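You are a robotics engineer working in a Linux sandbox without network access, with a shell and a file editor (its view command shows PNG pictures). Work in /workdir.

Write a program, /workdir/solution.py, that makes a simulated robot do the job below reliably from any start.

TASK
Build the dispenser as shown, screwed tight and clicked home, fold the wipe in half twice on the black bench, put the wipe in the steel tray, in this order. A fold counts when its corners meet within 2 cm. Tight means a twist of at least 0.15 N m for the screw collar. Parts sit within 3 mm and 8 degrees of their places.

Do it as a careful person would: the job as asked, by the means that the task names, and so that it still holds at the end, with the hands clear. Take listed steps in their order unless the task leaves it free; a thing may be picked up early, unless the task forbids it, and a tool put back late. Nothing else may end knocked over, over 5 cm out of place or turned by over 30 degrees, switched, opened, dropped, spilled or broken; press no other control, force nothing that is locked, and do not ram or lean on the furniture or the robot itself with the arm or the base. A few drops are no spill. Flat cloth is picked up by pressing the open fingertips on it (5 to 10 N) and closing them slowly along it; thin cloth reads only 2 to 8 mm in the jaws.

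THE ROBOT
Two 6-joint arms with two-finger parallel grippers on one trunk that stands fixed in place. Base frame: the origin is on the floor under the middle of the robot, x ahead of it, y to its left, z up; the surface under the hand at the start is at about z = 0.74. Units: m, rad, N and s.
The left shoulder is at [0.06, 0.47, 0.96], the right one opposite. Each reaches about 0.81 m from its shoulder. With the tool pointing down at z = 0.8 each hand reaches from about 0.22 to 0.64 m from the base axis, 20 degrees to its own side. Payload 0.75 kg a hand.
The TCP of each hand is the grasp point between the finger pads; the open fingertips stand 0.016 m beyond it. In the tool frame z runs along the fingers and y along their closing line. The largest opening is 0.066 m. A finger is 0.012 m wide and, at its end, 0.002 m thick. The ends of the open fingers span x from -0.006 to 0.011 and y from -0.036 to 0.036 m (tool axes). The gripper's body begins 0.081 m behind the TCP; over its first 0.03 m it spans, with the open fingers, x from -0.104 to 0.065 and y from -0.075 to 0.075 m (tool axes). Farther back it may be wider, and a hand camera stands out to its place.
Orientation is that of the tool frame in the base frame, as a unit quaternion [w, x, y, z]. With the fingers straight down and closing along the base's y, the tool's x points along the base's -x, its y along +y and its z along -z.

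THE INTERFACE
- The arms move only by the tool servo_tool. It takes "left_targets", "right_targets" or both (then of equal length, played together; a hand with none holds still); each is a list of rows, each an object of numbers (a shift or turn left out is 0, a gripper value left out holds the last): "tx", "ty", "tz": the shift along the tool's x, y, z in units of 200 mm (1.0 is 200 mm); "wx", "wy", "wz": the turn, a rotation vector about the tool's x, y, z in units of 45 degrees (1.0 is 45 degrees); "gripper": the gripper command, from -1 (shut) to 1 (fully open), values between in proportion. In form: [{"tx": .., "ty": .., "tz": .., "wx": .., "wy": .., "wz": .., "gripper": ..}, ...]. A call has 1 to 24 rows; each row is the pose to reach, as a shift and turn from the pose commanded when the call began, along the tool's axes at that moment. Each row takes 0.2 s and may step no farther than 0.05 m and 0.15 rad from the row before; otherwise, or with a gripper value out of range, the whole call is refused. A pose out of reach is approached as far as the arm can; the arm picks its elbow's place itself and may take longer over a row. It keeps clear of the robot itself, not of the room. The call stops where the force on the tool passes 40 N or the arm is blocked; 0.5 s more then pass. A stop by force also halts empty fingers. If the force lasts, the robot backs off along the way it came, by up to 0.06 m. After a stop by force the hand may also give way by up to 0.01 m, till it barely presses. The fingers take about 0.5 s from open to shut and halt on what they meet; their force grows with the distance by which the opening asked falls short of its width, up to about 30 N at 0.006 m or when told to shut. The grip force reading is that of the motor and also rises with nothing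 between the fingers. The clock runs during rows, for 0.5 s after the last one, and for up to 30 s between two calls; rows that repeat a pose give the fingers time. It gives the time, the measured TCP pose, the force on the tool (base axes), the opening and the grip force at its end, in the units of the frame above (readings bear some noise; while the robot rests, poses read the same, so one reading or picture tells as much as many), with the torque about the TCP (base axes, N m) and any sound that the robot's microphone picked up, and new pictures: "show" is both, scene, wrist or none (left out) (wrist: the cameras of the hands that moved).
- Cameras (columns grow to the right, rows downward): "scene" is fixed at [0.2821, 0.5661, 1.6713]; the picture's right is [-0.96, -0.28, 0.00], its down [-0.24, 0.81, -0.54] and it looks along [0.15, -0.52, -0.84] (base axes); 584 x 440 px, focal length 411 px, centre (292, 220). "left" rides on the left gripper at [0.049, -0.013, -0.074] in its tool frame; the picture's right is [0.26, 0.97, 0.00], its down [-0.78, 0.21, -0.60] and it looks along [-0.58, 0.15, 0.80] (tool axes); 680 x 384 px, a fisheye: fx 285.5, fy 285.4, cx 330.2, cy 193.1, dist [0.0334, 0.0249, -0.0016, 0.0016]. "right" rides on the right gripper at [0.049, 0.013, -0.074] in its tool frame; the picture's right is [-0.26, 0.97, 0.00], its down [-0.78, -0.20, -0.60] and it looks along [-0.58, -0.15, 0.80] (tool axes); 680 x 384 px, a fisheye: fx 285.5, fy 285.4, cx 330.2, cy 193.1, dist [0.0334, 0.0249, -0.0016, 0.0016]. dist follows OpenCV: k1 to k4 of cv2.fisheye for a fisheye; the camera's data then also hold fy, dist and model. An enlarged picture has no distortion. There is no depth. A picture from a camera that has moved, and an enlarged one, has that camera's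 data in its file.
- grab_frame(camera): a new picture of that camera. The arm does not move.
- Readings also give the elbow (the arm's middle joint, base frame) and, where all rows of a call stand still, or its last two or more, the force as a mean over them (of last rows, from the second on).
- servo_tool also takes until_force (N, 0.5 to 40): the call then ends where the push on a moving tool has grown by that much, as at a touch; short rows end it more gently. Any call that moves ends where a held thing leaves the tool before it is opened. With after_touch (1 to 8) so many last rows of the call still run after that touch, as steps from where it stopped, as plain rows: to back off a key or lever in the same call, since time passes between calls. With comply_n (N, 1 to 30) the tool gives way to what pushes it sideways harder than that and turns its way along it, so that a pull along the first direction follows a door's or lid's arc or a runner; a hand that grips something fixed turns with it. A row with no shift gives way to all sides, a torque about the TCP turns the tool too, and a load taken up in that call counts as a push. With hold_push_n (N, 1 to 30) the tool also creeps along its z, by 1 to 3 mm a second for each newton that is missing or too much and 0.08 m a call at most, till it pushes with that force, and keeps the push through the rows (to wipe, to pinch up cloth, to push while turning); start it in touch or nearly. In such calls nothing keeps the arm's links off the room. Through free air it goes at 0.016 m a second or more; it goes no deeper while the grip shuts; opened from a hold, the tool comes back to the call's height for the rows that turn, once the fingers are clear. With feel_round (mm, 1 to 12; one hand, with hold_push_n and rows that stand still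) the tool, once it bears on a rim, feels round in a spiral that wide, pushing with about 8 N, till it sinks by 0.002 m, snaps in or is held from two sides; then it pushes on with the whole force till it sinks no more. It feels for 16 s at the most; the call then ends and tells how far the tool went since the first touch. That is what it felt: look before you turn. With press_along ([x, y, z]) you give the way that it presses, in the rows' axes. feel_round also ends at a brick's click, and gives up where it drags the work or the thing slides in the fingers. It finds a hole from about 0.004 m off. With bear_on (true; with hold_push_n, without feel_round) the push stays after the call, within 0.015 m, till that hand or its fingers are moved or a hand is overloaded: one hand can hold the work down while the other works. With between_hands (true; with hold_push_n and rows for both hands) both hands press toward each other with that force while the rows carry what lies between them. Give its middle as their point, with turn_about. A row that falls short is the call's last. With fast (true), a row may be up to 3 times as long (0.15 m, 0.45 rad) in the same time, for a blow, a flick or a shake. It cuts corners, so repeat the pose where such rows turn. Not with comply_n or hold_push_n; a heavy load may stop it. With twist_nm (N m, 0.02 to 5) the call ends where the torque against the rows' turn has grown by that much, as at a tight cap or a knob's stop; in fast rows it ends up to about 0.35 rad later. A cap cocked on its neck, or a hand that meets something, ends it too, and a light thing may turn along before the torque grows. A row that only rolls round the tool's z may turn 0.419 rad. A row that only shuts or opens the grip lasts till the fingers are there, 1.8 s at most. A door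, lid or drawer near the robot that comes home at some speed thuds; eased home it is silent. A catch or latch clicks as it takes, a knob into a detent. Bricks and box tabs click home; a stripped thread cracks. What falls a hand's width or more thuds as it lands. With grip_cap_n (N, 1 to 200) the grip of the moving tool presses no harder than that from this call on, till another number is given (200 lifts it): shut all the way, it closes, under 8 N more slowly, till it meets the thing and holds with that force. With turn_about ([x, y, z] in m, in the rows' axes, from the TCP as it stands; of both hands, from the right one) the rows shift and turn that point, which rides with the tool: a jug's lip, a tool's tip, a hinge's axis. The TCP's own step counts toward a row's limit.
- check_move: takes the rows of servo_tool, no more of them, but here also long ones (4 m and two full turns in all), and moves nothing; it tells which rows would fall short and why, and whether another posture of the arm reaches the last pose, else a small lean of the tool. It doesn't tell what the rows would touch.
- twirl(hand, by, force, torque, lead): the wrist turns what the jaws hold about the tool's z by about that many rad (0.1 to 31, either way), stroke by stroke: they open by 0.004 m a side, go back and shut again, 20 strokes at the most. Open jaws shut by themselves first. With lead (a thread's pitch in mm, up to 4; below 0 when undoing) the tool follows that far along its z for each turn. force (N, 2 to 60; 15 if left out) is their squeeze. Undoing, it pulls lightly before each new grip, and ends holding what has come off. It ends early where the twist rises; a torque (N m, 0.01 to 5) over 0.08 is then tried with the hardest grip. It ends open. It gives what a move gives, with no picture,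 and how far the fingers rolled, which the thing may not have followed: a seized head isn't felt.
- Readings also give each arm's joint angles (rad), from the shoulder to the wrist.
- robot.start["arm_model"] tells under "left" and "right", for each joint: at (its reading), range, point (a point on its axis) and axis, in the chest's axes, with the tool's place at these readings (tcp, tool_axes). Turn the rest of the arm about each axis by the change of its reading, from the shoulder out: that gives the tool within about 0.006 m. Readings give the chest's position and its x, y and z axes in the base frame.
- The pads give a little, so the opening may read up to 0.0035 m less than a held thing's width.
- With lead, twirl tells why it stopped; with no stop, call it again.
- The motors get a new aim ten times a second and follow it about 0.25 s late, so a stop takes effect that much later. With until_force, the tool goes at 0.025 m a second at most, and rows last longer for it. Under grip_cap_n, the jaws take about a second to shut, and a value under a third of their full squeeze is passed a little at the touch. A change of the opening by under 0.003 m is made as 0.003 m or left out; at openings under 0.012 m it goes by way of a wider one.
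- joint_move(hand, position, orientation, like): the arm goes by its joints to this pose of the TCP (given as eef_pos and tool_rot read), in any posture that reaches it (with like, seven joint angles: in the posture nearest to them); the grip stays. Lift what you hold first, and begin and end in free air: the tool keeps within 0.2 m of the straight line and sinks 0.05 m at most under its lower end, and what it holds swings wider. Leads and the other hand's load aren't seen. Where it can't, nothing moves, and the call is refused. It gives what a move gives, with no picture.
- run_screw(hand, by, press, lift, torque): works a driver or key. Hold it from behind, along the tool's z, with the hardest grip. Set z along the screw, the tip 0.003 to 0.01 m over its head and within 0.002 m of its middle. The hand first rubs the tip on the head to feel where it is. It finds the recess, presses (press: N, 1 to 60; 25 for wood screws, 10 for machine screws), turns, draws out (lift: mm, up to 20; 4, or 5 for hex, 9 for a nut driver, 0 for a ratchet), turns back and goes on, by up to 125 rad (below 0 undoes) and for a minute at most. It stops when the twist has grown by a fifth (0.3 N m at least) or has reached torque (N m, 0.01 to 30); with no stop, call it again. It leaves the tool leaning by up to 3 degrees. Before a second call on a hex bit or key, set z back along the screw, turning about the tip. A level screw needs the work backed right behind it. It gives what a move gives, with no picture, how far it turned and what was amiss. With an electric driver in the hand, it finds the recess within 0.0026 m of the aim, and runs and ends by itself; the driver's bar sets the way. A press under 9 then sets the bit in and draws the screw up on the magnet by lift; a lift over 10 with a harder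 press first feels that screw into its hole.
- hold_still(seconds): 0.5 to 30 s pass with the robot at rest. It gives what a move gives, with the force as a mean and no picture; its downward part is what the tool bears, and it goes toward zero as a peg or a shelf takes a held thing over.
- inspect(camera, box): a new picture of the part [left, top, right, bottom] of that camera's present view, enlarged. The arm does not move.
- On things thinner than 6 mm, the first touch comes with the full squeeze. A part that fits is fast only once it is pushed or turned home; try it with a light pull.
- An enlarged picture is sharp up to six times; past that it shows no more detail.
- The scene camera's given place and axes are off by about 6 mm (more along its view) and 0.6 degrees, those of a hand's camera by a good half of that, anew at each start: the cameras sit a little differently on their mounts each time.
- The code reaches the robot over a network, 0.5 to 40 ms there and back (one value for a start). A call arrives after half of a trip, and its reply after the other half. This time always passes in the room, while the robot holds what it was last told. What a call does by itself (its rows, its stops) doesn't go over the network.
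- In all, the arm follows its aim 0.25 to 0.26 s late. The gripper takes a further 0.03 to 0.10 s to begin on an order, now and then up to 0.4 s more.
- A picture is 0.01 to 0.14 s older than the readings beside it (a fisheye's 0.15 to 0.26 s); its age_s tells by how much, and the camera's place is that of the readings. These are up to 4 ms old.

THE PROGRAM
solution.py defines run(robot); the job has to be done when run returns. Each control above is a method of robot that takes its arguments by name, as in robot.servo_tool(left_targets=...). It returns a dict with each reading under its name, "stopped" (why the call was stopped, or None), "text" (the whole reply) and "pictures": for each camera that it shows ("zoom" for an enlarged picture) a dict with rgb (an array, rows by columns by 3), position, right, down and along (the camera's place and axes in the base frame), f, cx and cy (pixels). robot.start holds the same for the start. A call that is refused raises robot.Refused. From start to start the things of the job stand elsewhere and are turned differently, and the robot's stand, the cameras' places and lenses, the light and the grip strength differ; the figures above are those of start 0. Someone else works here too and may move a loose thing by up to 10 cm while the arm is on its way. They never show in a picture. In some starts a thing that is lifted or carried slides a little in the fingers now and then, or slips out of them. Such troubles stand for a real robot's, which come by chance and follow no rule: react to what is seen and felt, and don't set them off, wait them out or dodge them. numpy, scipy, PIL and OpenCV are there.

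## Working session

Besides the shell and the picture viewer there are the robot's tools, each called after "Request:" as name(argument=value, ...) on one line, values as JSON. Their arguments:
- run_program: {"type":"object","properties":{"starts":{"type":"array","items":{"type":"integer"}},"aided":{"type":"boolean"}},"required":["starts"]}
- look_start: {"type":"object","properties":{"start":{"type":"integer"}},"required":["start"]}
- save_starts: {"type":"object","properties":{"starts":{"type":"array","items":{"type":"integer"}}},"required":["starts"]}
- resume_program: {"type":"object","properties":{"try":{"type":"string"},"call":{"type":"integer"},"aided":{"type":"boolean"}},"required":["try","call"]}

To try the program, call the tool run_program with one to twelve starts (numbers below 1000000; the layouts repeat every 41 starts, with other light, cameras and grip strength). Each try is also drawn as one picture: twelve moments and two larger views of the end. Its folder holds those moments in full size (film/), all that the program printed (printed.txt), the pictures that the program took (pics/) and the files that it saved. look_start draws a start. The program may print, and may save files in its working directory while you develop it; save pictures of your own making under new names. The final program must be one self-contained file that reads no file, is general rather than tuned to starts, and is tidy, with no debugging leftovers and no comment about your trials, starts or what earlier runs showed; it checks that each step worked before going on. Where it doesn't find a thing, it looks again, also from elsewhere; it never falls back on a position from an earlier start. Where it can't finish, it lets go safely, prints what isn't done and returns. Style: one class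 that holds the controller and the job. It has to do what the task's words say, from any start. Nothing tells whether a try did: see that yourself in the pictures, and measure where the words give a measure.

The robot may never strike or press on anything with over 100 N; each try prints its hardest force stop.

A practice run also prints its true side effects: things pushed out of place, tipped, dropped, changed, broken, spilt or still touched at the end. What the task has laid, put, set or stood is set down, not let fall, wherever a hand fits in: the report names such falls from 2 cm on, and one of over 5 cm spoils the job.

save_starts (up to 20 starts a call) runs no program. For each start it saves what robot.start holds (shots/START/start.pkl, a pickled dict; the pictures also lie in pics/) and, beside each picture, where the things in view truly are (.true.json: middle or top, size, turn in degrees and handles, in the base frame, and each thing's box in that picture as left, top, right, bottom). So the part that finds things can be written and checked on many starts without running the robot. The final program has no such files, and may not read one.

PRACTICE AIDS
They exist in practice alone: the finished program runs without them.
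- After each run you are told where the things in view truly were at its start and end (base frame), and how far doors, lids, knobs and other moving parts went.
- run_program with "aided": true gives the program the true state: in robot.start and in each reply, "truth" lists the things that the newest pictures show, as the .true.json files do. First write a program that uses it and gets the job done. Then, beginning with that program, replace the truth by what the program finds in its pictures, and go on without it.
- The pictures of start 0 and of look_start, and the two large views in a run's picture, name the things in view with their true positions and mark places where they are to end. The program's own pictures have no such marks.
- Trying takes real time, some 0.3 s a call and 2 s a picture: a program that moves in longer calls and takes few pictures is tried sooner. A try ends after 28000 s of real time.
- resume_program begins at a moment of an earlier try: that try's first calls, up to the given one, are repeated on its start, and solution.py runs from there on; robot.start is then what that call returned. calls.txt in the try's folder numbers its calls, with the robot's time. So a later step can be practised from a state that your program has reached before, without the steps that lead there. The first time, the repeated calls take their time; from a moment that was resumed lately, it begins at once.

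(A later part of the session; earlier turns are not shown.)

```bash
cd /workdir && cat src/20_arm.py src/30_vision.py
```

```text
    # ------------------------------------------------------------------ kinematics

    def describe_arm(self, name):
        """Geometry, friction estimate and calibration of one arm."""
        start = self.robot.start
        model = start['arm_model'][name]
        used = [0, 1, 3, 4, 5, 6]
        at = np.array(model['at'])[used]
        axes = np.array(model['axis'])[used]
        _, shoulder, elbow, _, wrist, _ = np.array(model['point'])[used]
        upper, fore, hand = elbow - shoulder, wrist - elbow, np.array(model['tcp']) - wrist
        arm = Record(
            name=name, shoulder=shoulder + start['chest position'], lengths=norm([upper, fore, hand]),
            crook=np.arctan2(upper[:2] @ unit((wrist - shoulder)[:2]), upper[2]) - at[1],
            signs=np.sign([axes[0, 2], 1, 1, axes[3] @ fore, 1, axes[5] @ hand]),
            limits=np.array(model['range'])[used],
            sag=np.array([0, -0.009, -0.004, 0, 0, 0]),                     # middle of each joint's dead band
            play=np.array([0.0065, 0.012, 0.009, 0.003, 0.0025, 0.0055]),   # half of its width
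            unsure=np.zeros(6, bool),                                       # joints whose command isn't known
            errors=np.zeros(len(ARM_ERRORS)), held=None, rested=True,
            balance=self.white_balance(start['pictures'][name]['rgb']))
        self.note_readings(arm, start)
        arm.command = arm.q + arm.sag
        arm.mount = inverse(self.forward(arm, arm.q)) @ self.given_pose(start['pictures'][name])
        arm.lens = self.make_view(arm, start['pictures'][name])
        return arm

    @staticmethod
    def forward(arm, q):
        """Tool pose at these joint angles."""
        upper, fore, hand = arm.lengths
        a, b = q[1] + arm.crook, q[1] + q[2]
        waist = turn(Z * q[0])
        R = waist @ turn(Y * b) @ turn(Z * q[3]) @ turn(Y * q[4]) @ turn(Z * q[5])
        wrist = waist @ [upper * np.sin(a) + fore * np.sin(b), 0, upper * np.cos(a) + fore * np.cos(b)]
        return pose(arm.shoulder + wrist + hand * R[:, 2], R)

    @staticmethod
    def backward(arm, T):
        """Joint angles (elbow up, wrist bent down) for a tool pose; the arm is stretched if it is too far."""
        upper, fore, hand = arm.lengths
        wrist = T[:3, 3] - hand * T[:3, 2] - arm.shoulder
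        reach = min(norm(wrist), upper + fore - 1e-6)
        zenith = np.arctan2(norm(wrist[:2]), wrist[2])
        a = zenith - np.arccos((upper ** 2 + reach ** 2 - fore ** 2) / (2 * upper * reach))
        b = zenith + np.arccos((fore ** 2 + reach ** 2 - upper ** 2) / (2 * fore * reach))
        W = (turn(Z * azimuth(wrist)) @ turn(Y * b)).T @ T[:3, :3]
        return np.array([azimuth(wrist), a - arm.crook, b - a + arm.crook, np.arctan2(W[1, 2], W[0, 2]),
                         np.arccos(np.clip(W[2, 2], -1, 1)), np.arctan2(W[2, 1], -W[2, 0])])

    def tool(self, arm, q=None, errors=None):
        """Where the tool truly is at these (or the present) joint readings."""
        q = arm.q if q is None else q
        errors = arm.errors if errors is None else errors
        return shifted(self.forward(arm, q + errors[:6]), errors[6:9])

    def joints(self, arm, T):
        """The joint readings at which the tool truly has this pose."""
        return self.backward(arm, shifted(T, -arm.errors[6:9])) - arm.errors[:6]

    def strain(self, arm, T):
        """How awkward a pose is for the arm: 0 is easy, 1 or more is not to be used."""
        q = self.joints(arm, T)
        bend = q[2] - arm.crook
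        room = np.minimum(q - arm.limits[:, 0], arm.limits[:, 1] - q)
        room[2] = 1.0
        return max(0.0, (0.75 - bend) / 0.45, (bend - 2.2) / 0.35, (0.75 - q[4]) / 0.45, (0.4 - room.min()) / 0.33)

    # ------------------------------------------------------------------ motion

    def note_readings(self, arm, reply):
        w, x, y, z = reply[arm.name + '_tool_rot']
        arm.q = self.backward(arm, pose(reply[arm.name + '_eef_pos'], Rotation.from_quat([x, y, z, w]).as_matrix()))
        arm.width = reply[arm.name + '_grip_width']
        arm.force = np.array(reply.get(arm.name + '_mean force', reply[arm.name + '_contact_force']))
        arm.torque = np.array(reply[arm.name + '_ft_torque'])

    def call(self, control, **arguments):
        """Use one of the robot's controls and note what it reads afterwards."""
        reply = getattr(self.robot, control)(**arguments)
        for arm in self.arms:
            self.note_readings(arm, reply)
        return reply

    def drive(self, moves, free=True, relax=False, **options):
        """Play joint paths of equal length, given as (arm, joint rows, openings or None).

        Each joint is aimed past its target by its dead band. In free air what is left over teaches the band;
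        with relax the aim ends in the middle of the band, where the joint doesn't creep.
        """
        plans = []
        for arm, path, openings in moves:
            way = np.vstack([arm.q, path])
            index = np.arange(1, len(way))
            ahead = way[np.minimum(index + 2, len(path))] - way[np.maximum(index - 3, 0)]
            push = np.clip(ahead / 0.0015, -1, 1) ** 3
            aims = way[1:] + arm.sag + arm.play * push
            if relax:
                aims = np.vstack([aims, aims[-1], way[-1] + arm.sag])
            plans.append((arm, aims, openings, way[-1], push[-1]))
        jumps = [offset(self.forward(arm, arm.command), self.forward(arm, aims[0])) for arm, aims, *_ in plans]
        lead = np.linspace(0, 1, int(max(max(norm(j[:3]) / 0.04, norm(j[3:]) / 0.13) for j in jumps)) + 2)[1:-1, None]
        plans = [(arm, np.vstack([arm.command + lead * (aims[0] - arm.command), aims]), *rest) for arm, aims, *rest in plans]
        for first in range(0, len(plans[0][1]), 24):
            targets = {}
            for arm, aims, openings, _, _ in plans:
                origin = inverse(self.forward(arm, arm.command))
                rows = targets[arm.name + '_targets'] = []
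                for i, aim in enumerate(aims[first:first + 24], first):
                    step = origin @ self.forward(arm, aim)
                    values = np.r_[step[:3, 3] / 0.2, turn_vector(step[:3, :3]) / (np.pi / 4)]
                    rows.append(dict(zip(ROW_KEYS, values.tolist())))
                    if openings is not None:
                        rows[-1]['gripper'] = self.grip_value(np.take(openings, i, mode='clip'))
            reply = self.call('servo_tool', **targets, **options)
            for arm, aims, _, _, _ in plans:
                arm.command, arm.rested = aims[first:first + 24][-1].copy(), False
            if reply['stopped']:
                break
        for arm, _, _, goal, push in plans:
            if reply['stopped'] or 'hold_push_n' in options:
                self.forget_command(arm)
            elif free:
                self.learn_friction(arm, goal - arm.q, push)
        return reply

    @staticmethod
    def grip_value(opening):
        return float(np.clip(2 * opening / OPENING - 1, -1, 1))

    @staticmethod
    def forget_command(arm):
        """The robot has changed its own aim: take it to be where the arm stands."""
        arm.command = arm.q + arm.sag
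        arm.unsure[:] = True

    @staticmethod
    def learn_friction(arm, miss, push):
        moved = np.abs(push) > 0.9
        lost = moved & arm.unsure
        arm.command[lost] -= np.clip(miss[lost], -0.08, 0.08)
        arm.unsure[moved] = False
        miss = np.clip(miss, -0.015, 0.015) * (moved & ~lost)
        arm.sag += 0.5 * miss
        arm.play = np.clip(arm.play + 0.12 * miss * push, 0.001, 0.02)

    def line(self, arm, goal, start=None, speed=0.034, rows=None):
        """Joint rows along the straight line to a pose, easing off at the end; speed is the longest step."""
        start = self.tool(arm) if start is None else start
        first, last = self.joints(arm, start), self.joints(arm, goal)

        def between(s):
            return pose(start[:3, 3] + s * (goal - start)[:3, 3], self.tool(arm, first + s * (last - first))[:3, :3])

        shares = np.linspace(0, 1, 13)
        poses = [between(s) for s in shares]
        effort = np.cumsum([0] + [max(norm((b - a)[:3, 3]) / speed, angle_between(a, b) / 0.105, 1e-6)
                                  for a, b in zip(poses, poses[1:])])
        steps = self.eased(rows or effort[-1]) * effort[-1]
        return np.array([self.joints(arm, between(s)) for s in np.interp(steps, effort, shares)])

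    @staticmethod
    def eased(length):
        """Fractions of a way that is so many full steps long, with short first and last steps."""
        steps = np.r_[0.6, np.ones(max(0, int(np.ceil(length - 1.4)))), 0.6, 0.2]
        return np.cumsum(steps) / steps.sum()

    def move(self, arm, goal, opening=None, speed=0.034, **options):
        return self.drive([(arm, self.line(arm, goal, speed=speed), opening)], **options)

    def settle(self, arm, goal, tolerance=0.0005, height=0.0015, point=(0, 0, 0), tries=6):
        """Bring a point of the tool to its place; the last millimetre is made by the smooth wrist joints."""
        for attempt in range(tries + 1):
            now = self.tool(arm)
            miss = apply(goal, point) - apply(now, point)
            tilt = norm(turn_vector(goal[:3, :3] @ now[:3, :3].T))
            if attempt == tries or (norm(miss[:2]) < tolerance and abs(miss[2]) < height and tilt < 0.02):
                return miss
            nudges = np.eye(6)[3:5]
            effect = np.array([apply(self.tool(arm, arm.q + n * 1e-3), point) - apply(now, point) for n in nudges]).T * 1e3
            amount = np.linalg.solve(effect[:2].T @ effect[:2] + 1e-4 * np.eye(2), effect[:2].T @ miss[:2])
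            rest = miss - effect @ amount
            if norm(miss[:2]) < 0.0016 and norm(rest[:2]) < tolerance / 2 and abs(rest[2]) < height and tilt < 0.016:
                self.drive([(arm, [arm.q + amount @ nudges], None)], relax=True)
            else:
                self.move(arm, goal, speed=0.015, relax=True)

    def jaws(self, arm, opening, **options):
        """Open or shut the jaws where the hand stands."""
        rows = [{'gripper': self.grip_value(opening)}] * 2
        return self.call('servo_tool', **{arm.name + '_targets': rows}, **options)

    def press(self, arm, force, point=PAD):
        """Bear straight down on what the tool touches: each joint is aimed ahead as far as its share needs."""
        sinking = np.array([offset(self.tool(arm), self.tool(arm, arm.q - n), point)[2] for n in 1e-4 * np.eye(6)]) * 1e4
        loads = np.r_[np.linspace(0, force, int(force / 4) + 2)[1:], force]
        return self.drive([(arm, arm.q + np.outer(loads, sinking / STIFFNESS), None)], free=False)

    def ease(self, arm):
        """Let the arm stand without pushing."""
        return self.drive([(arm, [arm.q], None)], free=False)

    # ------------------------------------------------------------------ cameras

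    def make_view(self, arm, picture):
        """A hand camera's picture with the readings that belong to it."""
        q = self.backward(arm, self.given_pose(picture) @ inverse(arm.mount))
        return Record(arm=arm, q=q, width=arm.width, rgb=picture['rgb'] * arm.balance, dist=picture.get('dist'),
                      focal=np.array([picture['f'], picture.get('fy', picture['f'])]),
                      centre=np.array([picture['cx'], picture['cy']]) - 0.5, pose=self.camera(arm, q))

    def look(self, arm, points=None):
        """A picture from the resting hand, enlarged round these points if any are given."""
        if not arm.rested:
            self.call('hold_still', seconds=0.5)
            arm.rested = True
        if points is None:
            return self.make_view(arm, self.robot.grab_frame(camera=arm.name)['pictures'][arm.name])
        whole = self.imagine(arm, self.tool(arm))
        limit = np.array(whole.rgb.shape[1::-1])
        pixels = np.clip(self.project(whole, points), 0, limit)
        half = np.clip(np.ptp(pixels, axis=0).max() / 2 + 18, 56, limit[1] / 2)
        middle = np.clip((pixels.min(0) + pixels.max(0)) / 2, half, limit - half)
        reply = self.robot.inspect(camera=arm.name, box=np.r_[middle - half, middle + half].round().tolist())
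        return self.make_view(arm, reply['pictures']['zoom'])

    def imagine(self, arm, T):
        """The geometry of the view that the hand would have at this pose."""
        q = self.joints(arm, T)
        return Record(**{**vars(arm.lens), 'q': q, 'width': arm.width, 'pose': self.camera(arm, q)})

    @staticmethod
    def white_balance(rgb):
        """Gains that take the colour cast out of a picture of mostly grey things."""
        pixels = rgb[(rgb.min(2) > 35) & (rgb.max(2) < 160)].astype(np.float32)
        return 1 / np.median(pixels / pixels.mean(1, keepdims=True), axis=0)

    def camera(self, arm, q=None, errors=None):
        """Where the hand's camera truly is."""
        errors = arm.errors if errors is None else errors
        return self.tool(arm, q, errors) @ turned(shifted(arm.mount, errors[9:12]), errors[12:15])

    @staticmethod
    def project(view, points):
        p = apply(inverse(view.pose), points)
        if view.dist is None:
            return p[..., :2] / np.maximum(p[..., 2:], 1e-6) * view.focal + view.centre
        angle = np.arctan2(norm(p[..., :2]), p[..., 2])
        bent = angle * np.polyval([*view.dist[::-1], 1.0], angle ** 2)
        return unit(p[..., :2]) * bent[..., None] * view.focal + view.centre

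    @staticmethod
    def rays(view, pixels):
        """Directions (base axes) in which these pixels look."""
        p = (np.asarray(pixels, float) - view.centre) / view.focal
        if view.dist is None:
            angle = np.arctan(norm(p))
        else:
            table = np.linspace(0, 1.5, 600)
            angle = np.interp(norm(p), table * np.polyval([*view.dist[::-1], 1.0], table ** 2), table)
        local = np.concatenate([unit(p) * np.sin(angle)[..., None], np.cos(angle)[..., None]], axis=-1)
        return local @ view.pose[:3, :3].T

    def on_plane(self, view, pixels, height):
        rays, eye = self.rays(view, pixels), view.pose[:3, 3]
        return eye + rays * ((height - eye[2]) / np.minimum(rays[..., 2:], -0.02))

    def in_sight(self, view, points, margin=3):
        """Which points lie in the picture and not behind the hand's own fingers."""
        pixels = self.project(view, points)
        rows, columns = view.rgb.shape[:2]
        seen = np.all((pixels > margin) & (pixels < np.array([columns, rows]) - 1 - margin), axis=-1)
        seen &= unit(points - view.pose[:3, 3]) @ view.pose[:3, 2] > np.cos(1.08)
        to_tool = inverse(self.tool(view.arm, view.q))
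        local, eye = apply(to_tool, points), apply(to_tool, view.pose[:3, 3])
        for side in (1, -1):
            for planes in FINGER_FACES:
                mirror, gap = np.array([1, side, 1]), Y * view.width / 2
                seen &= ~pierces(planes, local * mirror - gap, eye * mirror - gap, skin=-0.001)
        return seen

    @staticmethod
    def tint(rgb, hue):
        """How strongly (0 to 1) pixels have a hue, given as (degrees, tolerance)."""
        hsv = cv2.cvtColor(np.asarray(rgb, np.float32), cv2.COLOR_RGB2HSV)
        near = np.clip(2 - np.abs(wrap(hsv[..., 0] - hue[0], 360)) / hue[1] * 1.5, 0, 1)
        return near * hsv[..., 1] * hsv[..., 2] / (hsv[..., 2] + 15)

    # ------------------------------------------------------------------ fitting shapes to pictures

    def edges(self, view, form, T, others=(), count=130):
        """Visible edge points of a shape, their tangents (both in its frame), and which of them outline it."""
        eye = apply(inverse(T), view.pose[:3, 3])
        axes = turn(swing(Z, unit(form.middle - eye)))
        spacing = 2 * np.pi * form.size / count
        pieces = []
        for body in form.bodies:
            flat = (body - eye) @ axes
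            hull = cv2.convexHull((flat[:, :2] / flat[:, 2:] * 1000).astype(np.float32), returnPoints=False)[:, 0]
            pieces.append(resample(body[hull], spacing))
        pieces += [resample(line, spacing) for line in form.lines + form.sunk]
        source = np.concatenate([np.full(len(points), i) for i, (points, _) in enumerate(pieces)])
        points, tangents = (np.vstack(each) for each in zip(*pieces))
        seen, outline = np.ones(len(points), bool), source < len(form.bodies)
        for i, planes in enumerate(form.faces):
            seen &= ~pierces(planes, points, eye)
            outline &= (source == i) | ~pierces(planes, points, eye, skin=-0.0003, behind=1.0)
        if form.sunk:
            height, radius = form.mouth
            through = points + (eye - points) * ((height - points[:, 2]) / (eye[2] - points[:, 2]))[:, None]
            sunk = source >= len(form.bodies) + len(form.lines)
            seen[sunk] = (norm(through[sunk, :2]) < radius) & (eye[2] > height)
        placed = apply(T, points)
        seen &= self.in_sight(view, placed)
        for other, place in others:
            local = inverse(place)
            for planes in other.faces:
                seen &= ~pierces(planes, apply(local, placed), apply(local, view.pose[:3, 3]))
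        return Record(points=points[seen], tangents=tangents[seen], outline=outline[seen], source=source[seen])

    def edge_pixels(self, view, edges, T):
        """Where edge points fall in the picture, and their normals, which point outward on the outline."""
        pixels = self.project(view, apply(T, edges.points))
        along = unit(self.project(view, apply(T, edges.points + edges.tangents * 1e-4)) - pixels)
        return pixels, np.c_[along[:, 1], -along[:, 0]]

    def search(self, view, form, guesses, reach, others=()):
        """Slide each guessed pose over the picture, by up to reach; give the one that meets the edges best."""
        eye = view.pose[:3, 3]
        scale = view.focal[0] / norm(apply(guesses[0], form.middle) - eye)
        shrink = min(1.0, 1 / (scale * max(0.0005, reach / 30)))
        small = cv2.resize(view.rgb, None, fx=shrink, fy=shrink, interpolation=cv2.INTER_AREA)
        small = cv2.GaussianBlur(small, (0, 0), 0.7)
        span = int(np.ceil(reach * scale * shrink))
        fields = self.edge_directions(small)
        if form.hue:
            tint = self.tint(small, form.hue)
            slope = np.dstack([cv2.Sobel(tint, -1, 1, 0), cv2.Sobel(tint, -1, 0, 1)]) / 8
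            fields = np.dstack([fields, -slope / (norm(slope)[..., None] + 0.04)])
        fields = np.pad(fields, ((span + 1, span + 1), (span + 1, span + 1), (0, 0)))
        best = (-np.inf, guesses[0])
        for T in guesses:
            edges = self.edges(view, form, T, others, count=80)
            if len(edges.points) < 12:
                continue
            pixels, normals = self.edge_pixels(view, edges, T)
            weights = np.c_[normals[:, 0] ** 2 - normals[:, 1] ** 2, 2 * normals[:, 0] * normals[:, 1]]
            if form.hue:
                weights = np.c_[weights * ~edges.outline[:, None], 2 * normals * edges.outline[:, None]]
            total = np.zeros((2 * span + 1, 2 * span + 1), np.float32)
            for (u, v), weight in zip(np.round((pixels + 0.5) * shrink + 0.5).astype(int), weights.astype(np.float32)):
                total += fields[v:v + 2 * span + 1, u:u + 2 * span + 1] @ weight
            score = total.max() / (len(pixels) + 10)
            if score > best[0]:
                v, u = np.unravel_index(total.argmax(), total.shape)
                middle = apply(T, form.middle)
                ray = self.rays(view, self.project(view, middle) + (np.array([u, v]) - span) / shrink)
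                best = (score, shifted(T, eye + ray * norm(middle - eye) - middle))
        return best[1]

    @staticmethod
    def edge_directions(image, contrast=3.0):
        """Edge strength (0 to 1) times the cosine and sine of twice the edge normal's angle."""
        gx, gy = cv2.Sobel(image, -1, 1, 0) / 8, cv2.Sobel(image, -1, 0, 1) / 8
        field = np.dstack([(gx * gx - gy * gy).mean(2), (2 * gx * gy).mean(2)])
        return field / (norm(field)[..., None] + contrast ** 2)

    def find_edges(self, view, form, edges, pixels, normals, window):
        """For each edge point: how far along its normal (pixels) the picture shows an edge, and how clearly."""
        if not hasattr(view, 'smooth'):
            view.smooth = cv2.GaussianBlur(view.rgb, (0, 0), 1.0 if view.dist is None else 0.6)
        offsets = np.arange(-np.ceil(window) - 1.5, np.ceil(window) + 1.6, 0.5)
        colours = 0
        for aside in (-1.5, 0, 1.5):
            grid = (pixels + aside * normals[:, ::-1] * [1, -1])[:, None] + offsets[:, None] * normals[:, None]
            colours += cv2.remap(view.smooth, grid.astype(np.float32), None, cv2.INTER_LINEAR,
                                 borderMode=cv2.BORDER_REPLICATE) / 3
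        slope = norm(colours[:, 2:] - colours[:, :-2]) / np.sqrt(3)
        clear = slope / (slope + 3.0)
        if form.hue:
            tint = self.tint(colours, form.hue)
            fall = ndimage.maximum_filter1d(np.maximum(tint[:, :-2] - tint[:, 2:], 0), 3, axis=1)
            clear = np.where(edges.outline[:, None], fall / (fall + 0.04), clear)
        before, here, after = slope[:, :-2], slope[:, 1:-1], slope[:, 2:]
        clear = clear[:, 1:-1] * ((here >= before) & (here > after))
        offsets = offsets[2:-2]
        pick = np.arange(len(pixels)), (clear * np.exp(-0.5 * (offsets / window) ** 2)).argmax(1)
        curve = np.minimum(before[pick] - 2 * here[pick] + after[pick], -1e-6)
        return offsets[pick[1]] + 0.5 * np.clip((before[pick] - after[pick]) / (2 * curve), -0.5, 0.5), clear[pick]

    def fit(self, views, form, guess, spread, start=None, axes=np.eye(3), others=()):
        """Refine a pose on the edges in the views.

        spread holds the guess's standard deviations along and about the given axes. The result tells which
        share of the shape's visible edges the pictures bear out.
        """
        T = guess if start is None else start
        both = np.kron(np.eye(2), axes)
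        prior = both @ np.diag(1 / np.square(spread)) @ both.T
        for slack in (0.002, 0.0015, 0.001, 0.0007, 0.0005, 0.0004):
            middle = apply(T, form.middle)
            effects, misses, clears, windows = [], [], [], []
            for view in views:
                edges = self.edges(view, form, T, others)
                if len(edges.points) < 12:
                    continue
                pixels, normals = self.edge_pixels(view, edges, T)
                window = max(1.5, slack * view.focal[0] / norm(middle - view.pose[:3, 3]))
                miss, clear = self.find_edges(view, form, edges, pixels, normals, window)
                points = apply(T, edges.points)
                pull = np.array([((self.project(view, points + axis * 1e-4) - pixels) * normals).sum(1) * 1e4
                                 for axis in (X, Y, Z)]).T
                effects.append(np.c_[pull, np.cross(points - middle, pull)])
                misses.append(miss), clears.append(clear), windows.append(np.full(len(miss), window))
            if not effects:
                return Record(pose=T, support=0.0, count=0)
            effect, miss, clear, window = map(np.concatenate, (effects, misses, clears, windows))
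            drift = np.r_[middle - apply(guess, form.middle), turn_vector(T[:3, :3] @ guess[:3, :3].T)]
            step = np.zeros(6)
            for softness in (1.0, 0.5, 0.3, 0.2):
                weight = 0.3 * clear ** 2 / (1 + ((miss - effect @ step) / np.maximum(window * softness, 0.5)) ** 2) ** 2
                step = np.linalg.solve(effect.T @ (effect * weight[:, None]) + prior,
                                       effect.T @ (weight * miss) - prior @ drift)
            T = shifted(turned(T, step[3:], middle), step[:3])
        borne = (clear > 0.3) & (np.abs(miss - effect @ step) < np.maximum(0.8, window * 0.6))
        return Record(pose=T, support=borne.mean(), count=len(miss), firmness=effect.T @ (effect * weight[:, None]),
                      pull=effect.T @ (weight * (miss - effect @ step)))
```

```bash
cd /workdir && cat src/40_survey.py src/50_plan.py
```

```text
    # ------------------------------------------------------------------ finding things

    def chart(self, view, origin, cell, counts, height):
        """The picture laid onto a level grid (rows along x), and how well each cell is seen; counts divide by 4."""
        coarse = np.moveaxis(np.mgrid[:counts[0] // 4, :counts[1] // 4], 0, 2) * 4 + 1.5
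        points = np.dstack([origin + coarse * cell, np.full(coarse.shape[:2], height)])
        seen = self.in_sight(view, points.reshape(-1, 3)).reshape(points.shape[:2])
        weight = seen * np.clip(3 * unit(view.pose[:3, 3] - points)[..., 2] - 1.2, 0, 1)
        table = cv2.resize(np.dstack([self.project(view, points), seen, weight]).astype(np.float32), None, fx=4, fy=4)
        image = cv2.remap(view.rgb, table[..., :2].copy(), None, cv2.INTER_LINEAR, borderMode=cv2.BORDER_REPLICATE)
        return image, table[..., 3] * (table[..., 2] > 0.7)

    def slopes(self, views, form, origin, cell, counts, height):
        """Mean over the views of the direction in which the shape's colour, or the brightness, falls off."""
        total, weights = 0, 0.4 * (len(views) > 1) + 1e-3
        width = form.blur / cell
        for view in views:
            image, weight = self.chart(view, origin, cell, counts, height)
            field = self.tint(image, form.hue) if form.hue else 0.6 * np.log(image.mean(2) + 20)
            seen = (weight > 0).astype(np.float32)
            field = cv2.GaussianBlur(field * seen, (0, 0), width) / (cv2.GaussianBlur(seen, (0, 0), width) + 1e-6)
            slope = -np.dstack(np.gradient(field)) * width * 2.5
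            total += slope * (weight / (norm(slope) + 0.15))[..., None]
            weights += weight[..., None]
        return (total / weights).astype(np.float32)

    def candidates(self, form, views, centre, reach, yaws=None, count=1):
        """The likeliest resting poses of a shape within reach (along x and y) of a centre, each with its score."""
        cell = max(0.0015, form.blur / 1.3)
        counts = 4 * np.ceil((np.broadcast_to(reach, 2) + 1.3 * form.size) / (2 * cell)).astype(int)
        origin = np.asarray(centre)[:2] - (counts - 1) * cell / 2
        if yaws is None:
            yaws = np.arange(0, 2 * np.pi / form.sides, 3 * cell / form.size) if form.sides else [0.0]
        fields = {height: self.slopes(views, form, origin, cell, counts, BENCH + height)
                  for height in {loop[0, 2] for loop, _ in form.marks}}
        half = int(max(norm(loop[:, :2]).max() for loop, _ in form.marks) / cell) + 2
        samples = [(*resample(loop, cell / 2), sign) for loop, sign in form.marks]
        scores = []
        for yaw in yaws:
            kernels = {height: np.zeros((2 * half + 1, 2 * half + 1, 2), np.float32) for height in fields}
            for (loop, _), (points, tangents, sign) in zip(form.marks, samples):
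                R = turn(Z * yaw)[:2]
                cells = np.round(points @ R.T / cell).astype(int) + half
                np.add.at(kernels[loop[0, 2]], tuple(cells.T), sign * np.cross(tangents, Z) @ R.T)
            scores.append(sum(cv2.filter2D(fields[height][..., i], -1, kernel[..., i], borderType=cv2.BORDER_CONSTANT)
                              for height, kernel in kernels.items() for i in (0, 1)))
        best = np.max(scores, axis=0) / sum(len(points) for points, _, _ in samples)
        peaks = np.argwhere(best == ndimage.maximum_filter(best, half))
        peaks = peaks[np.all(np.abs(peaks - (counts - 1) / 2) * cell <= reach, axis=1)]
        found = []
        for i, k in sorted(peaks, key=lambda peak: -best[tuple(peak)])[:count]:
            yaw = yaws[np.argmax([score[i, k] for score in scores])]
            found.append(Record(score=best[i, k], pose=pose([*origin + [i * cell, k * cell], BENCH], turn(Z * yaw)) @ form.rest))
        return found

    # ------------------------------------------------------------------ calibration

    def set_place(self, name, T, form=None, spread=(1, 1, 0.0003, 0.002, 0.002, 1)):
        """Take a thing to stand at a new place, known so well beforehand."""
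        self.places[name] = Record(form=form or FORMS[name], pose=T, guess=T, spread=np.array(spread, float))
        return self.places[name]

    def others(self, *names):
        """Shapes and poses of the things that may hide the named ones."""
        return [(place.form, place.pose) for name, place in self.places.items() if name not in names + ('wipe',)]

    def note_sighting(self, view, place, T, firmness, pull=np.zeros(6)):
        """Keep the pose at which a view shows a thing, and how firmly it shows that, in the camera's frame."""
        axes = np.kron(np.eye(2), view.pose[:3, :3])
        loosen = np.linalg.inv(np.eye(6) + firmness * np.square([0.0004] * 3 + [0.01] * 3))
        self.sightings.append(Record(arm=view.arm, q=view.q, place=place, pose=inverse(view.pose) @ T,
                                     firmness=axes.T @ loosen @ firmness @ axes, pull=axes.T @ loosen @ pull))

    def note_bearing(self, view, place, T):
        ray = unit(apply(T, place.form.middle) - view.pose[:3, 3])
        self.note_sighting(view, place, T, np.pad(np.eye(3) - np.outer(ray, ray), (0, 3)) / place.form.blur ** 2)

    def calibrate(self, leniencies=(4, 3)):
        """Adjust the arms' errors and the things' places till all sightings agree as well as they can."""
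        places = list({id(sighting.place): sighting.place for sighting in self.sightings}.values())
        n = len(ARM_ERRORS)
        slots = {id(arm): np.arange(n) + n * i for i, arm in enumerate(self.arms)}
        slots.update({id(place): np.arange(6) + 2 * n + 6 * i for i, place in enumerate(places)})
        for leniency in leniencies:
            prior = 1 / np.concatenate([ARM_ERRORS] * 2 + [place.spread for place in places]) ** 2
            matrix = np.diag(prior)
            vector = -prior * np.concatenate([arm.errors for arm in self.arms]
                                             + [offset(place.guess, place.pose, place.form.middle) for place in places])
            cameras = {}
            for sighting in self.sightings:
                arm, place = sighting.arm, sighting.place
                if id(sighting.q) not in cameras:
                    camera = self.camera(arm, sighting.q)
                    nudged = [self.camera(arm, sighting.q, arm.errors + nudge) for nudge in 1e-4 * np.eye(n)]
                    cameras[id(sighting.q)] = camera, 1e4 * np.array([offset(camera, T) for T in nudged])
                camera, sway = cameras[id(sighting.q)]
                lever = apply(place.pose, place.form.middle) - camera[:3, 3]
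                moved = np.c_[sway[:, :3] + np.cross(sway[:, 3:], lever), sway[:, 3:]]
                effect = np.kron(np.eye(2), camera[:3, :3].T) @ np.c_[-moved.T, np.eye(6)]
                miss = offset(sighting.pose, inverse(camera) @ place.pose, place.form.middle)
                sighting.misfit = np.sqrt(abs(miss @ sighting.firmness @ miss))
                weight = 1 / (1 + (sighting.misfit / leniency) ** 2)
                index = np.r_[slots[id(arm)], slots[id(place)]]
                matrix[np.ix_(index, index)] += weight * effect.T @ sighting.firmness @ effect
                vector[index] += weight * effect.T @ (sighting.pull - sighting.firmness @ miss)
            step = np.linalg.solve(matrix, vector)
            for arm in self.arms:
                arm.errors += step[slots[id(arm)]]
            for place in places:
                shift, rotation = step[slots[id(place)]].reshape(2, 3)
                place.pose = shifted(turned(place.pose, rotation, apply(place.pose, place.form.middle)), shift)

    def recalibrate(self, views, leniencies):
        self.calibrate(leniencies)
        for view in views:
            view.pose = self.camera(view.arm, view.q)

    def rough_calibration(self, views):
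        """Calibrate on what stands out in single pictures: the coloured parts and the wipe's corners."""
        for name in ('bottle', 'collar', 'sleeve', 'cover'):
            hits = [(view, hit) for view in views if view.arm is self.left
                    for hit in self.candidates(FORMS[name], [view], *PARTS_AREA) if hit.score > 0.5]
            groups = [[(view, hit) for view, hit in hits if norm((hit.pose - one.pose)[:3, 3]) < 0.06] for _, one in hits]
            group = max(groups, key=lambda members: sum(hit.score for _, hit in members), default=[])
            if len(group) > 1:
                place = self.set_place(name, pose(group[0][1].pose[:3, 3]))
                for view, hit in group:
                    self.note_bearing(view, place, pose(hit.pose[:3, 3]))
        wipe = self.candidates(FORMS['wipe'], [view for view in views if view.arm is self.right], *WIPE_AREA)[0]
        for i in range(4):
            guess = wipe.pose @ turned(pose((-0.152, -0.152, 0)), Z * i * np.pi / 2, np.zeros(3))
            place = self.set_place(f'corner {i}', guess, FORMS['corner'])
            for view in views:
                for hit in self.candidates(place.form, [view], guess[:3, 3], 0.05, azimuth(guess[:, 0]) + np.arange(-2, 3) * 0.12):
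                    if hit.score > 0.45:
                        self.note_bearing(view, place, hit.pose)
        self.recalibrate(views, (30, 10, 4, 2, 2))

    def locate(self, name, views, area):
        """Find a thing at rest in the area; tells whether the views bear it out."""
        form = FORMS[name]
        spread = (0.01, 0.01, 0.002, 0.03, 0.03, 0.1) if name == 'pump' else (0.01, 0.01, 0.0003, 0.002, 0.002, 0.1)
        others = self.others(name)
        best = Record(merit=0.75, pose=None)
        for hit in self.candidates(form, views, *area, count=4):
            middle = apply(hit.pose, form.middle)
            if 2 * hit.score + 0.9 > best.merit and not any(depth_in(other, T, middle) > -0.004 for other, T in others):
                fit = self.fit(views, form, hit.pose, spread, others=others)
                merit = 2 * hit.score + fit.support * fit.count / (fit.count + 60)
                if merit > best.merit:
                    best = Record(merit=merit, guess=hit.pose, pose=fit.pose)
        if best.pose is not None:
            self.set_place(name, best.guess, spread=(1, 1, *spread[2:5], 1)).pose = best.pose
        self.merit = best.merit
        return best.pose is not None

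    def fine_calibration(self, views):
        """Calibrate on the edges of all that has been located."""
        self.sightings = []
        for view in views:
            for name, place in self.places.items():
                if name not in ('leaflet', 'tray') and self.in_sight(view, apply(place.pose, [place.form.middle]))[0]:
                    fit = self.fit([view], place.form, place.pose, [0.003] * 3 + [0.01] * 3, others=self.others(name))
                    if fit.support > 0.55 and fit.count > 30:
                        self.note_sighting(view, place, fit.pose, 0.1 * fit.firmness, 0.1 * fit.pull)
        self.recalibrate(views, (8, 4, 3))

    def tour(self, arm, stations):
        """Pictures from a number of stations over the bench."""
        views = []
        for *position, yaw, lean, toward in stations:
            self.travel(arm, pose(position, downward(yaw, lean, toward)), OPENING)
            views.append(self.look(arm))
        return views

    def survey(self):
        """Calibrate both arms and find everything on the bench."""
        left, right = self.arms
        self.park(right)
        near = self.tour(left, STATIONS['left'])
        self.park(left)
        far = self.tour(right, STATIONS['right'])
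        self.park(right)
        self.interpret(near, far)

    def interpret(self, near, far):
        self.rough_calibration(near + far)
        self.locate('leaflet', near + far, LEAFLET_AREA)
        for group in (('bottle', 'collar', 'sleeve', 'cover'), ('stand', 'nest', 'dish', 'pump')):
            for name in group:
                self.places.pop(name, None)
                self.locate(name, near, PARTS_AREA)
            self.fine_calibration(near + far)
        self.locate('tray', far, TRAY_AREA)

    def park(self, arm):
        self.travel(arm, pose((0.35, arm.shoulder[1], 0.98), downward(0)), OPENING)

    # ------------------------------------------------------------------ keeping clear

    def obstacles(self, *spared):
        """Points on all that stands on the bench, but for the named things."""
        return np.vstack([ROBOT_STAND] + [apply(T, form.skin) for form, T in self.others(*spared) if form.bodies])

    @staticmethod
    def clearance(T, opening, cloud, held=None):
        """Least room between the points and a hand at this pose, with what it holds; the palm keeps 8 mm more."""
        local = apply(inverse(T), cloud)
        local = local[norm(local + Z * 0.07) < 0.21]
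        beside = local[norm(local + Z * 0.03) < 0.11]
        beside[:, 1] = np.abs(beside[:, 1]) - opening / 2
        tests = [(planes, local, 0.008) for planes in PALM_FACES] + [(planes, beside, 0) for planes in FINGER_FACES]
        rooms = [(points @ planes[:, :3].T + planes[:, 3]).max(1).min() - more for planes, points, more in tests if len(points)]
        if held and len(local):
            inside, corners = apply(inverse(held.pose), local), held.form.corners
            rooms.append(np.maximum(corners.min(0) - inside, inside - corners.max(0)).max(1).min())
            rooms.append(apply(T @ held.pose, corners)[:, 2].min() - BENCH)
        return min(0.04, apply(T, np.vstack(PALM))[:, 2].min() - BENCH - 0.008, *rooms)

    def travel(self, arm, goal, opening=None):
        """Go to a pose in free air, over what stands in the way."""
        start, cloud = self.tool(arm), self.obstacles()
        width = arm.width if opening is None else max(arm.width, opening)
        wanted = min(0.02, *[self.clearance(T, width, cloud, arm.held) - 0.003 for T in (start, goal)])
        top = max(start[2, 3], goal[2, 3])
        detours = [[]] + [[shifted(T, Z * (top + rise - T[2, 3]) - X * back * (T[0, 3] > 0.45)) for T in (start, goal)]
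                          for rise, back in ((0, 0), (0.04, 0), (0.08, 0), (0.04, 0.06), (0.12, 0), (0.12, 0.08))]
        best = (-np.inf, None)
        for detour in detours:
            stops = [start] + [T for T in detour if min(norm((T - end)[:3, 3]) for end in (start, goal)) > 0.004] + [goal]
            path = np.vstack([self.line(arm, b, a) for a, b in zip(stops, stops[1:])])
            poses = [self.tool(arm, q) for q in path]
            room = min(self.clearance(T, width, cloud, arm.held) - 0.05 * max(0, self.strain(arm, T) - 1.2) for T in poses)
            if room > best[0]:
                best = (room, path)
            if room >= wanted:
                break
        return self.drive([(arm, best[1], opening)], relax=True)

    def effort(self, arm, T, opening, cloud, rise):
        """Cost of coming down to a pose from so far above it; infinite if the arm can't or would hit something."""
        above = shifted(T, Z * rise)
        strain = max(self.strain(arm, T), self.strain(arm, above))
        if strain >= 1:
            return np.inf
        room = min(self.clearance(shifted(T, Z * up), opening, cloud) for up in (0, 0.012, rise))
        return np.inf if room < 0.0005 else 2 * strain ** 2 + 0.005 / room

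    # ------------------------------------------------------------------ choosing grasps

    @staticmethod
    def grasp(name, roll, pitch):
        """The tool's pose in a part's frame: across its diameter, pitched away from its axis."""
        R = turn(Z * roll) @ turn(Y * pitch) @ downward(0)
        return pose(Z * STEPS[name].grip - R @ PAD, R)

    @staticmethod
    def off_bench(T, opening):
        """The pose, raised if the fingertips would come too near the bench."""
        tips = apply(T, block((-1, 9), (-500 * opening - 2, 500 * opening + 2), (16,)))
        return shifted(T, Z * max(0, BENCH + 0.003 - tips[:, 2].min()))

    def plan_transfer(self, arm, name, source, targets, rise):
        """The best way to take a part from its pose to one of the target poses, or None."""
        opening = min(OPENING, STEPS[name].span + 0.014)
        cloud, round_part = self.obstacles(name), name != 'bottle'
        level = azimuth(source[2, :3]) if abs(source[2, 2]) < 0.98 else 0.0
        rolls = np.arange(24) * np.pi / 12
        options = []
        for pitch in np.radians(np.arange(-150, 151, 10)):
            for roll in level + rolls:
                T = self.off_bench(source @ self.grasp(name, roll, pitch), opening)
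                if T[2, 2] < -0.6 and abs(T[2, 1]) < 0.3 and self.strain(arm, T) < 1:
                    twist = abs(self.joints(arm, T)[5] - arm.q[5])
                    options.append((1.5 * pitch ** 2 + np.arccos(-T[2, 2]) ** 2 + 3 * T[2, 1] ** 2 + 0.04 * twist, roll, pitch, T))
        best, ends = Record(cost=np.inf), {}
        for cost, roll, pitch, T in sorted(options, key=lambda option: option[0]):
            if cost < best.cost:
                cost += self.effort(arm, T, opening, cloud, 0.07)
            if cost >= best.cost:
                continue
            key = (0.0 if round_part else roll, pitch)
            if key not in ends:
                poses = [target @ self.grasp(name, *key) for target in targets]
                ends[key] = [(self.effort(arm, end, opening, cloud, rise), end) for end in poses if end[2, 2] < -0.3]
            for effort, end in ends[key]:
                total = cost + effort + 0.04 * np.abs(self.joints(arm, end) - self.joints(arm, T))[3:].sum()
                if total < best.cost:
                    best = Record(cost=total, start=T, end=end, pitch=pitch, opening=opening)
        return best if best.cost < np.inf else None
```

```bash
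cd /workdir && cat src/60_build.py dev/util.py dev/asm1.py tools/build.py tools/off.py
```

```text
    # ------------------------------------------------------------------ close looks

    def sight(self, arm, name, reach=0.012):
        """Take an enlarged look at a thing; gives its pose as seen from here, or None if it isn't at its place."""
        place = self.places[name]
        view = self.look(arm, apply(place.pose, place.form.corners))
        others = self.others(name) + ([(arm.held.form, self.tool(arm) @ arm.held.pose)] if arm.held else [])
        start = self.search(view, place.form, [place.pose], reach, others)
        spread = np.minimum(np.hypot(place.spread, [0, 0, 0.001, 0.004, 0.004, 0]), [0.01] * 3 + [0.1] * 3)
        fit = self.fit([view], place.form, place.pose, spread, start, others=others)
        self.trace('sight ' + name, view, place.form, fit, place.pose, others)
        if fit.support < 0.5:
            return None
        seen = inverse(view.pose) @ fit.pose
        if norm(offset(place.pose, fit.pose, place.form.middle)[:3]) > 0.004:
            place = self.set_place(name, shifted(fit.pose, Z * (place.guess - fit.pose)[2, 3]), place.form, place.spread)
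        self.note_sighting(view, place, fit.pose, 0.1 * fit.firmness, 0.1 * fit.pull)
        self.recalibrate([view], (6, 3))
        return view.pose @ seen

    def viewpoint(self, arm, name, rotation):
        """A tool pose with these axes from which much of a thing is seen, past the fingers and what they hold."""
        place, cloud = self.places[name], self.obstacles()
        middle, best = apply(place.pose, place.form.middle), (-np.inf, None)
        for spot in [(x, y, z) for z in (0.09, 0.13, 0.17) for y in (-0.008, -0.05, 0.04) for x in (0.002, 0.022)]:
            T = pose(middle - rotation @ spot, rotation)
            others = self.others(name) + ([(arm.held.form, T @ arm.held.pose)] if arm.held else [])
            merit = np.log(len(self.edges(self.imagine(arm, T), place.form, place.pose, others).points) + 1) - 3 * norm(spot)
            merit -= 200 * max(0, 0.015 - self.clearance(T, arm.width, cloud, arm.held)) + 5 * max(0, self.strain(arm, T) - 0.9)
            if merit > best[0]:
                best = (merit, T)
        return best[1]

    def check_held(self, arm):
        """Measure how the part sits in the fingers; tells whether it is still there."""
        held, tool = arm.held, self.tool(arm)
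        if abs(arm.width - STEPS[held.name].span) > 0.006:
            return False
        view = self.look(arm, apply(tool @ held.pose, held.form.corners))
        tool = self.tool(arm, view.q)
        guess = tool @ held.pose
        pivots = [turned(guess, tool[:3, 1] * angle, apply(tool, PAD)) for angle in (0, -0.08, 0.08, -0.16, 0.16)]
        start = self.search(view, held.form, pivots, 0.008)
        fit = self.fit([view], held.form, guess, (0.004, 0.002, 0.004, 0.03, 0.15, 0.05), start, tool[:3, :3])
        self.trace('held ' + held.name, view, held.form, fit, guess)
        if fit.support > 0.45:
            held.pose = inverse(tool) @ fit.pose
        return True

    # ------------------------------------------------------------------ handling parts

    def seats(self, name):
        """The poses in which a part may end."""
        step = STEPS[name]
        base = self.places[step.onto].pose
        turns = azimuth(base[:, 0]) + np.arange(4) * np.pi / 2 if name == 'bottle' else np.arange(24) * np.pi / 12
        return [pose(base[:3, 3] + Z * step.seat, turn(Z * angle)) for angle in turns]

    def pick(self, arm, name, targets, rise):
        """Take a part off the bench so that it can be brought to one of the targets; gives the plan."""
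        step, source = STEPS[name], self.places[name].pose
        plan = self.plan_transfer(arm, name, source, targets, rise)
        self.note('plan', name, plan and (plan.cost, plan.pitch, self.joints(arm, plan.start), self.joints(arm, plan.end)))
        self.travel(arm, self.viewpoint(arm, name, plan.start[:3, :3]), OPENING)
        seen = self.sight(arm, name)
        point = Z * step.grip
        goal = shifted(turned(plan.start, swing(source[:3, 2], seen[:3, 2]), apply(source, point)), offset(source, seen, point)[:3])
        goal = self.off_bench(goal, plan.opening)
        self.travel(arm, shifted(goal, Z * 0.032), plan.opening)
        self.move(arm, shifted(goal, Z * 0.018), speed=0.01)
        self.move(arm, goal, speed=0.01, relax=True)
        self.note('at grasp', offset(goal, self.tool(arm), PAD))
        self.jaws(arm, 0, grip_cap_n=200)
        self.note('gripped', arm.width, offset(goal, self.tool(arm), PAD))
        arm.held = Record(name=name, form=FORMS[name], pose=inverse(self.tool(arm)) @ seen)
        arm.held.pose[1, 3] -= apply(arm.held.pose, point)[1]
        del self.places[name]
        self.move(arm, shifted(goal, Z * 0.035), speed=0.015)
        return plan

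    def tool_for(self, arm, rotation, origin, yaw=None):
        """The tool pose, with axes near these, that holds the part upright at this place."""
        part = rotation @ arm.held.pose[:3, :3]
        part = turn(swing(part[:, 2], Z)) @ part
        if yaw is not None:
            part = turn(Z * wrap(yaw - azimuth(part[:, 0]), np.pi / 2)) @ part
        return pose(origin, part) @ inverse(arm.held.pose)

    def insert(self, arm, name, plan):
        """Bring the held part down onto its seat; gives how far above the seat it has stopped."""
        step, rotation = STEPS[name], plan.end[:3, :3]
        self.travel(arm, self.viewpoint(arm, step.onto, rotation))
        base = self.sight(arm, step.onto, 0.006)
        top = apply(base, Z * self.places[step.onto].form.corners[:, 2].max())
        seat = np.r_[top[:2], base[2, 3] + step.seat]
        yaw = azimuth(base[:, 0]) if name == 'bottle' else None
        depth = step.entry - step.seat
        self.travel(arm, self.tool_for(arm, rotation, seat + Z * (depth + 0.016), yaw))
        self.check_held(arm)
        goal = self.tool_for(arm, rotation, seat, yaw)
        nose = apply(arm.held.pose, Z * arm.held.form.corners[:, 2].min())
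        for gap in (0.009, 0.005, 0.0025):
            self.move(arm, shifted(goal, Z * (depth + gap)), speed=0.006)
            self.note('over', gap, offset(shifted(goal, Z * (depth + gap)), self.tool(arm), nose))
        self.probe(name, 'over')
        reply = self.move(arm, shifted(goal, -Z * 0.002), speed=0.003 if depth < 0.05 else 0.005, free=False)
        self.note('down', reply['stopped'], offset(goal, self.tool(arm), nose), arm.force)
        self.probe(name, 'down')
        return seat, goal

    def let_go(self, arm, opening):
        self.ease(arm)
        self.jaws(arm, opening)
        arm.held = None

    def fit_part(self, name):
        arm, step = self.left, STEPS[name]
        plan = self.pick(arm, name, self.seats(name), step.entry - step.seat + 0.016)
        seat, goal = self.insert(arm, name, plan)
        if step.push:
            for force in (10, 18, 26):
                reply = self.press(arm, force)
                self.note('press', force, reply['stopped'], offset(goal, self.tool(arm), PAD), arm.force)
                self.probe(name, 'pressed')
        part = self.tool(arm) @ arm.held.pose
        if name == 'collar':
            reply = self.call('twirl', hand='left', by=25, force=15, torque=0.25, lead=3)
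            self.forget_command(arm)
            self.note('twirl', reply['text'], offset(goal, self.tool(arm), PAD))
        self.let_go(arm, plan.opening)
        self.move(arm, shifted(self.tool(arm), Z * 0.05), speed=0.015)
        self.set_place(name, pose(seat, turn(Z * azimuth(part[:, 0]))), spread=(1, 1, 0.005, 0.03, 0.03, 1))
        self.travel(arm, self.viewpoint(arm, name, self.tool(arm)[:3, :3]), OPENING)
        self.sight(arm, name, 0.008)
        self.probe(name, 'done')

    def note(self, *words):
        pass

    def trace(self, *words):
        pass

    def probe(self, *words):
        pass
import pickle,time,traceback
np.set_printoptions(precision=4,suppress=True,linewidth=200)
NAMES=dict(bottle='dispenser bottle',pump='dispenser pump',sleeve='travel lock sleeve',collar='screw collar',dish='pump dish',cover='dust cover',wipe='wipe',tray='steel tray',stand='pump stand')
KNOWN=('clock','left_','right_','chest','stops so far','left joints allow','right joints allow')
class Dev(DispenserJob):
    n=0;calls=0;clock=0;snaps=True
    def __init__(self,robot):
        DispenserJob.__init__(self,robot);self.scene0={k:v for k,v in robot.start['pictures']['scene'].items() if k!='rgb'}
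    def call(self,control,**a):
        r=DispenserJob.call(self,control,**a);self.clock=r['clock'];self.calls+=1
        x=[l for l in r['text'].split('\n') if l and not l.startswith(KNOWN)]
        if x:self.note('  !!',control,' | '.join(x))
        return r
    def look(self,*a,**k):
        self.calls+=1;return DispenserJob.look(self,*a,**k)
    def note(self,*w):
        def f(x):
            if isinstance(x,np.ndarray) and x.dtype.kind=='f':return str(np.round(x*1000,1) if abs(x).max()<0.3 else np.round(x,3))
            if isinstance(x,float):return '%.4f'%x
            if isinstance(x,(tuple,list)):return '('+' '.join(map(f,x))+')'
            return str(x)
        open('log.txt','a').write('%d %.0fs '%(self.calls,self.clock)+' '.join(map(f,w))+'\n')
    def trace(self,tag,view,form,fit,guess,others=()):
        self.note(tag,'sup %.2f n %d'%(fit.support,fit.count),offset(guess,fit.pose,form.middle),'at',apply(fit.pose,form.middle),'#%d'%self.n)
        im=view.rgb[...,::-1].clip(0,255).astype(np.uint8).copy();e=self.edges(view,form,fit.pose,others)
        for p in self.project(view,apply(fit.pose,e.points)):cv2.circle(im,tuple(np.round(p*16).astype(int).tolist()),22,(255,0,255),-1,cv2.LINE_AA,4)
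        cv2.imwrite('t%02d_%s.jpg'%(self.n,tag.replace(' ','_')),im)
        pickle.dump(dict(view={**vars(view),'arm':view.arm.name,'smooth':None,'rgb':cv2.imencode('.jpg',view.rgb.clip(0,255).astype(np.uint8),[1,96])[1]},errors=view.arm.errors.copy(),guess=guess,fit=vars(fit),others=[([k for k in FORMS if FORMS[k] is f][0],T) for f,T in others]),open('t%02d.pkl'%self.n,'wb'));self.n+=1
    def snap(self,tag,c,size):
        sc=self.scene0;C=self.given_pose(sc);self.calls+=1
        d=apply(inverse(C),c);u=np.clip(sc['cx']+sc['f']*d[0]/d[2],20,564);v=np.clip(sc['cy']+sc['f']*d[1]/d[2],20,420);h=size/d[2]*sc['f']
        r=self.robot.inspect(camera='scene',box=[float(x) for x in(max(0,u-h*1.33),max(0,v-h),min(584,u+h*1.33),min(440,v+h))])
        cv2.imwrite('t%02d_%s.jpg'%(self.n,tag),r['pictures']['zoom']['rgb'][...,::-1]);self.n+=1
        return {k:t for t in r.get('truth',[]) for k in NAMES if NAMES[k]==t['name']}
    def probe(self,name,tag):
        if not self.snaps:return
        T=self.snap(name+'_'+tag,self.places['nest'].pose[:3,3]+Z*0.085,0.075)
        if 'bottle' in T:
            b=np.array(T['bottle']['centre']);self.note('TRUTH',name,tag,'bottle',b,T['bottle']['tilt'],T['bottle']['yaw'],*[(k,np.array(T[k]['centre'])-b,T[k]['tilt'],T[k]['yaw']) for k in STEPS if k in T and k!='bottle' and norm((T[k]['centre']-b)[:2])<0.03],'#%d'%(self.n-1))
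    def save(self,tag):
        keep={k:v for k,v in vars(self).items() if k!='robot'}
        class P(pickle.Pickler):
            def persistent_id(s,o):
                if isinstance(o,Record):
                    for k in FORMS:
                        if FORMS[k] is o:return k
        P(open('state_%s.pkl'%tag,'wb')).dump(keep);self.note('SAVED',tag)
    @classmethod
    def load(cls,robot,data):
        import io
        class U(pickle.Unpickler):
            def persistent_load(s,k):return FORMS[k]
        j=cls.__new__(cls);vars(j).update(U(io.BytesIO(data)).load());j.robot=robot;return j
def run(robot):
    j=Dev(robot)
    try:
        j.survey();j.note('errors',j.left.errors,j.right.errors,list(j.places));j.save('survey')
        for name in STEPS:j.fit_part(name);j.save(name)
    except Exception:j.note(traceback.format_exc());print(traceback.format_exc()[-300:])
import sys,glob
s=''.join(open(f).read() for f in sorted(glob.glob('/workdir/src/*.py')))
open('/workdir/tools/core.py','w').write(s)
for d in sys.argv[1:]: s+='\n\n'+open(f'/workdir/dev/{d}.py').read()
open('/workdir/solution.py','w').write(s)
compile(s,'solution.py','exec')
import sys,pickle,json,time; sys.path.insert(0,'/workdir/tools')
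import core
from core import *
np.set_printoptions(precision=4,suppress=True,linewidth=200)
def job(path):
    st=pickle.load(open(path,'rb'));return DispenserJob(Record(start=st))
def draw(j,view,items,scale=1,im=None,others=()):
    if im is None: im=cv2.resize(view.rgb[...,::-1].clip(0,255).astype(np.uint8),None,fx=scale,fy=scale,interpolation=cv2.INTER_AREA if scale<1 else cv2.INTER_CUBIC).copy()
    for form,T in items:
        e=j.edges(view,form,T,others)
        if not len(e.points):continue
        px,n=j.edge_pixels(view,e,T)
        for p,o in zip(px,e.outline): cv2.circle(im,tuple(np.round(((p+.5)*scale-.5)*16).astype(int).tolist()),14,(0,255,255) if o else (255,0,255),-1,cv2.LINE_AA,4)
    return im
def grid(ims,cols,out):
    ims=list(ims);h=max(i.shape[0] for i in ims);w=max(i.shape[1] for i in ims)
    ims=[np.pad(i,((0,h-i.shape[0]),(0,w-i.shape[1]),(0,0))) for i in ims]
    while len(ims)%cols:ims.append(ims[0]*0)
    cv2.imwrite(out,np.vstack([np.hstack(ims[i:i+cols]) for i in range(0,len(ims),cols)]))
STARTS=[1,2,5,6,8,10,11,12,13,14,16,19]
NAMES=dict(bottle='dispenser bottle',pump='dispenser pump',sleeve='travel lock sleeve',collar='screw collar',dish='pump dish',cover='dust cover',wipe='wipe',tray='steel tray',stand='pump stand',leaflet='dispenser leaflet')
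def survey(s,run='010'):
    d=f'/workdir/runs/{run}_start{s}/';j=job(d+'start.pkl');log=pickle.load(open(d+'log.pkl','rb'));T={}
    for l in [j.robot.start]+log:T.update({t['name']:t for t in l['truth']})
    return j,[j.make_view(getattr(j,l['arm']),l['pic']) for l in log],dict({k:T.get(v) for k,v in NAMES.items()},nest=None)
```

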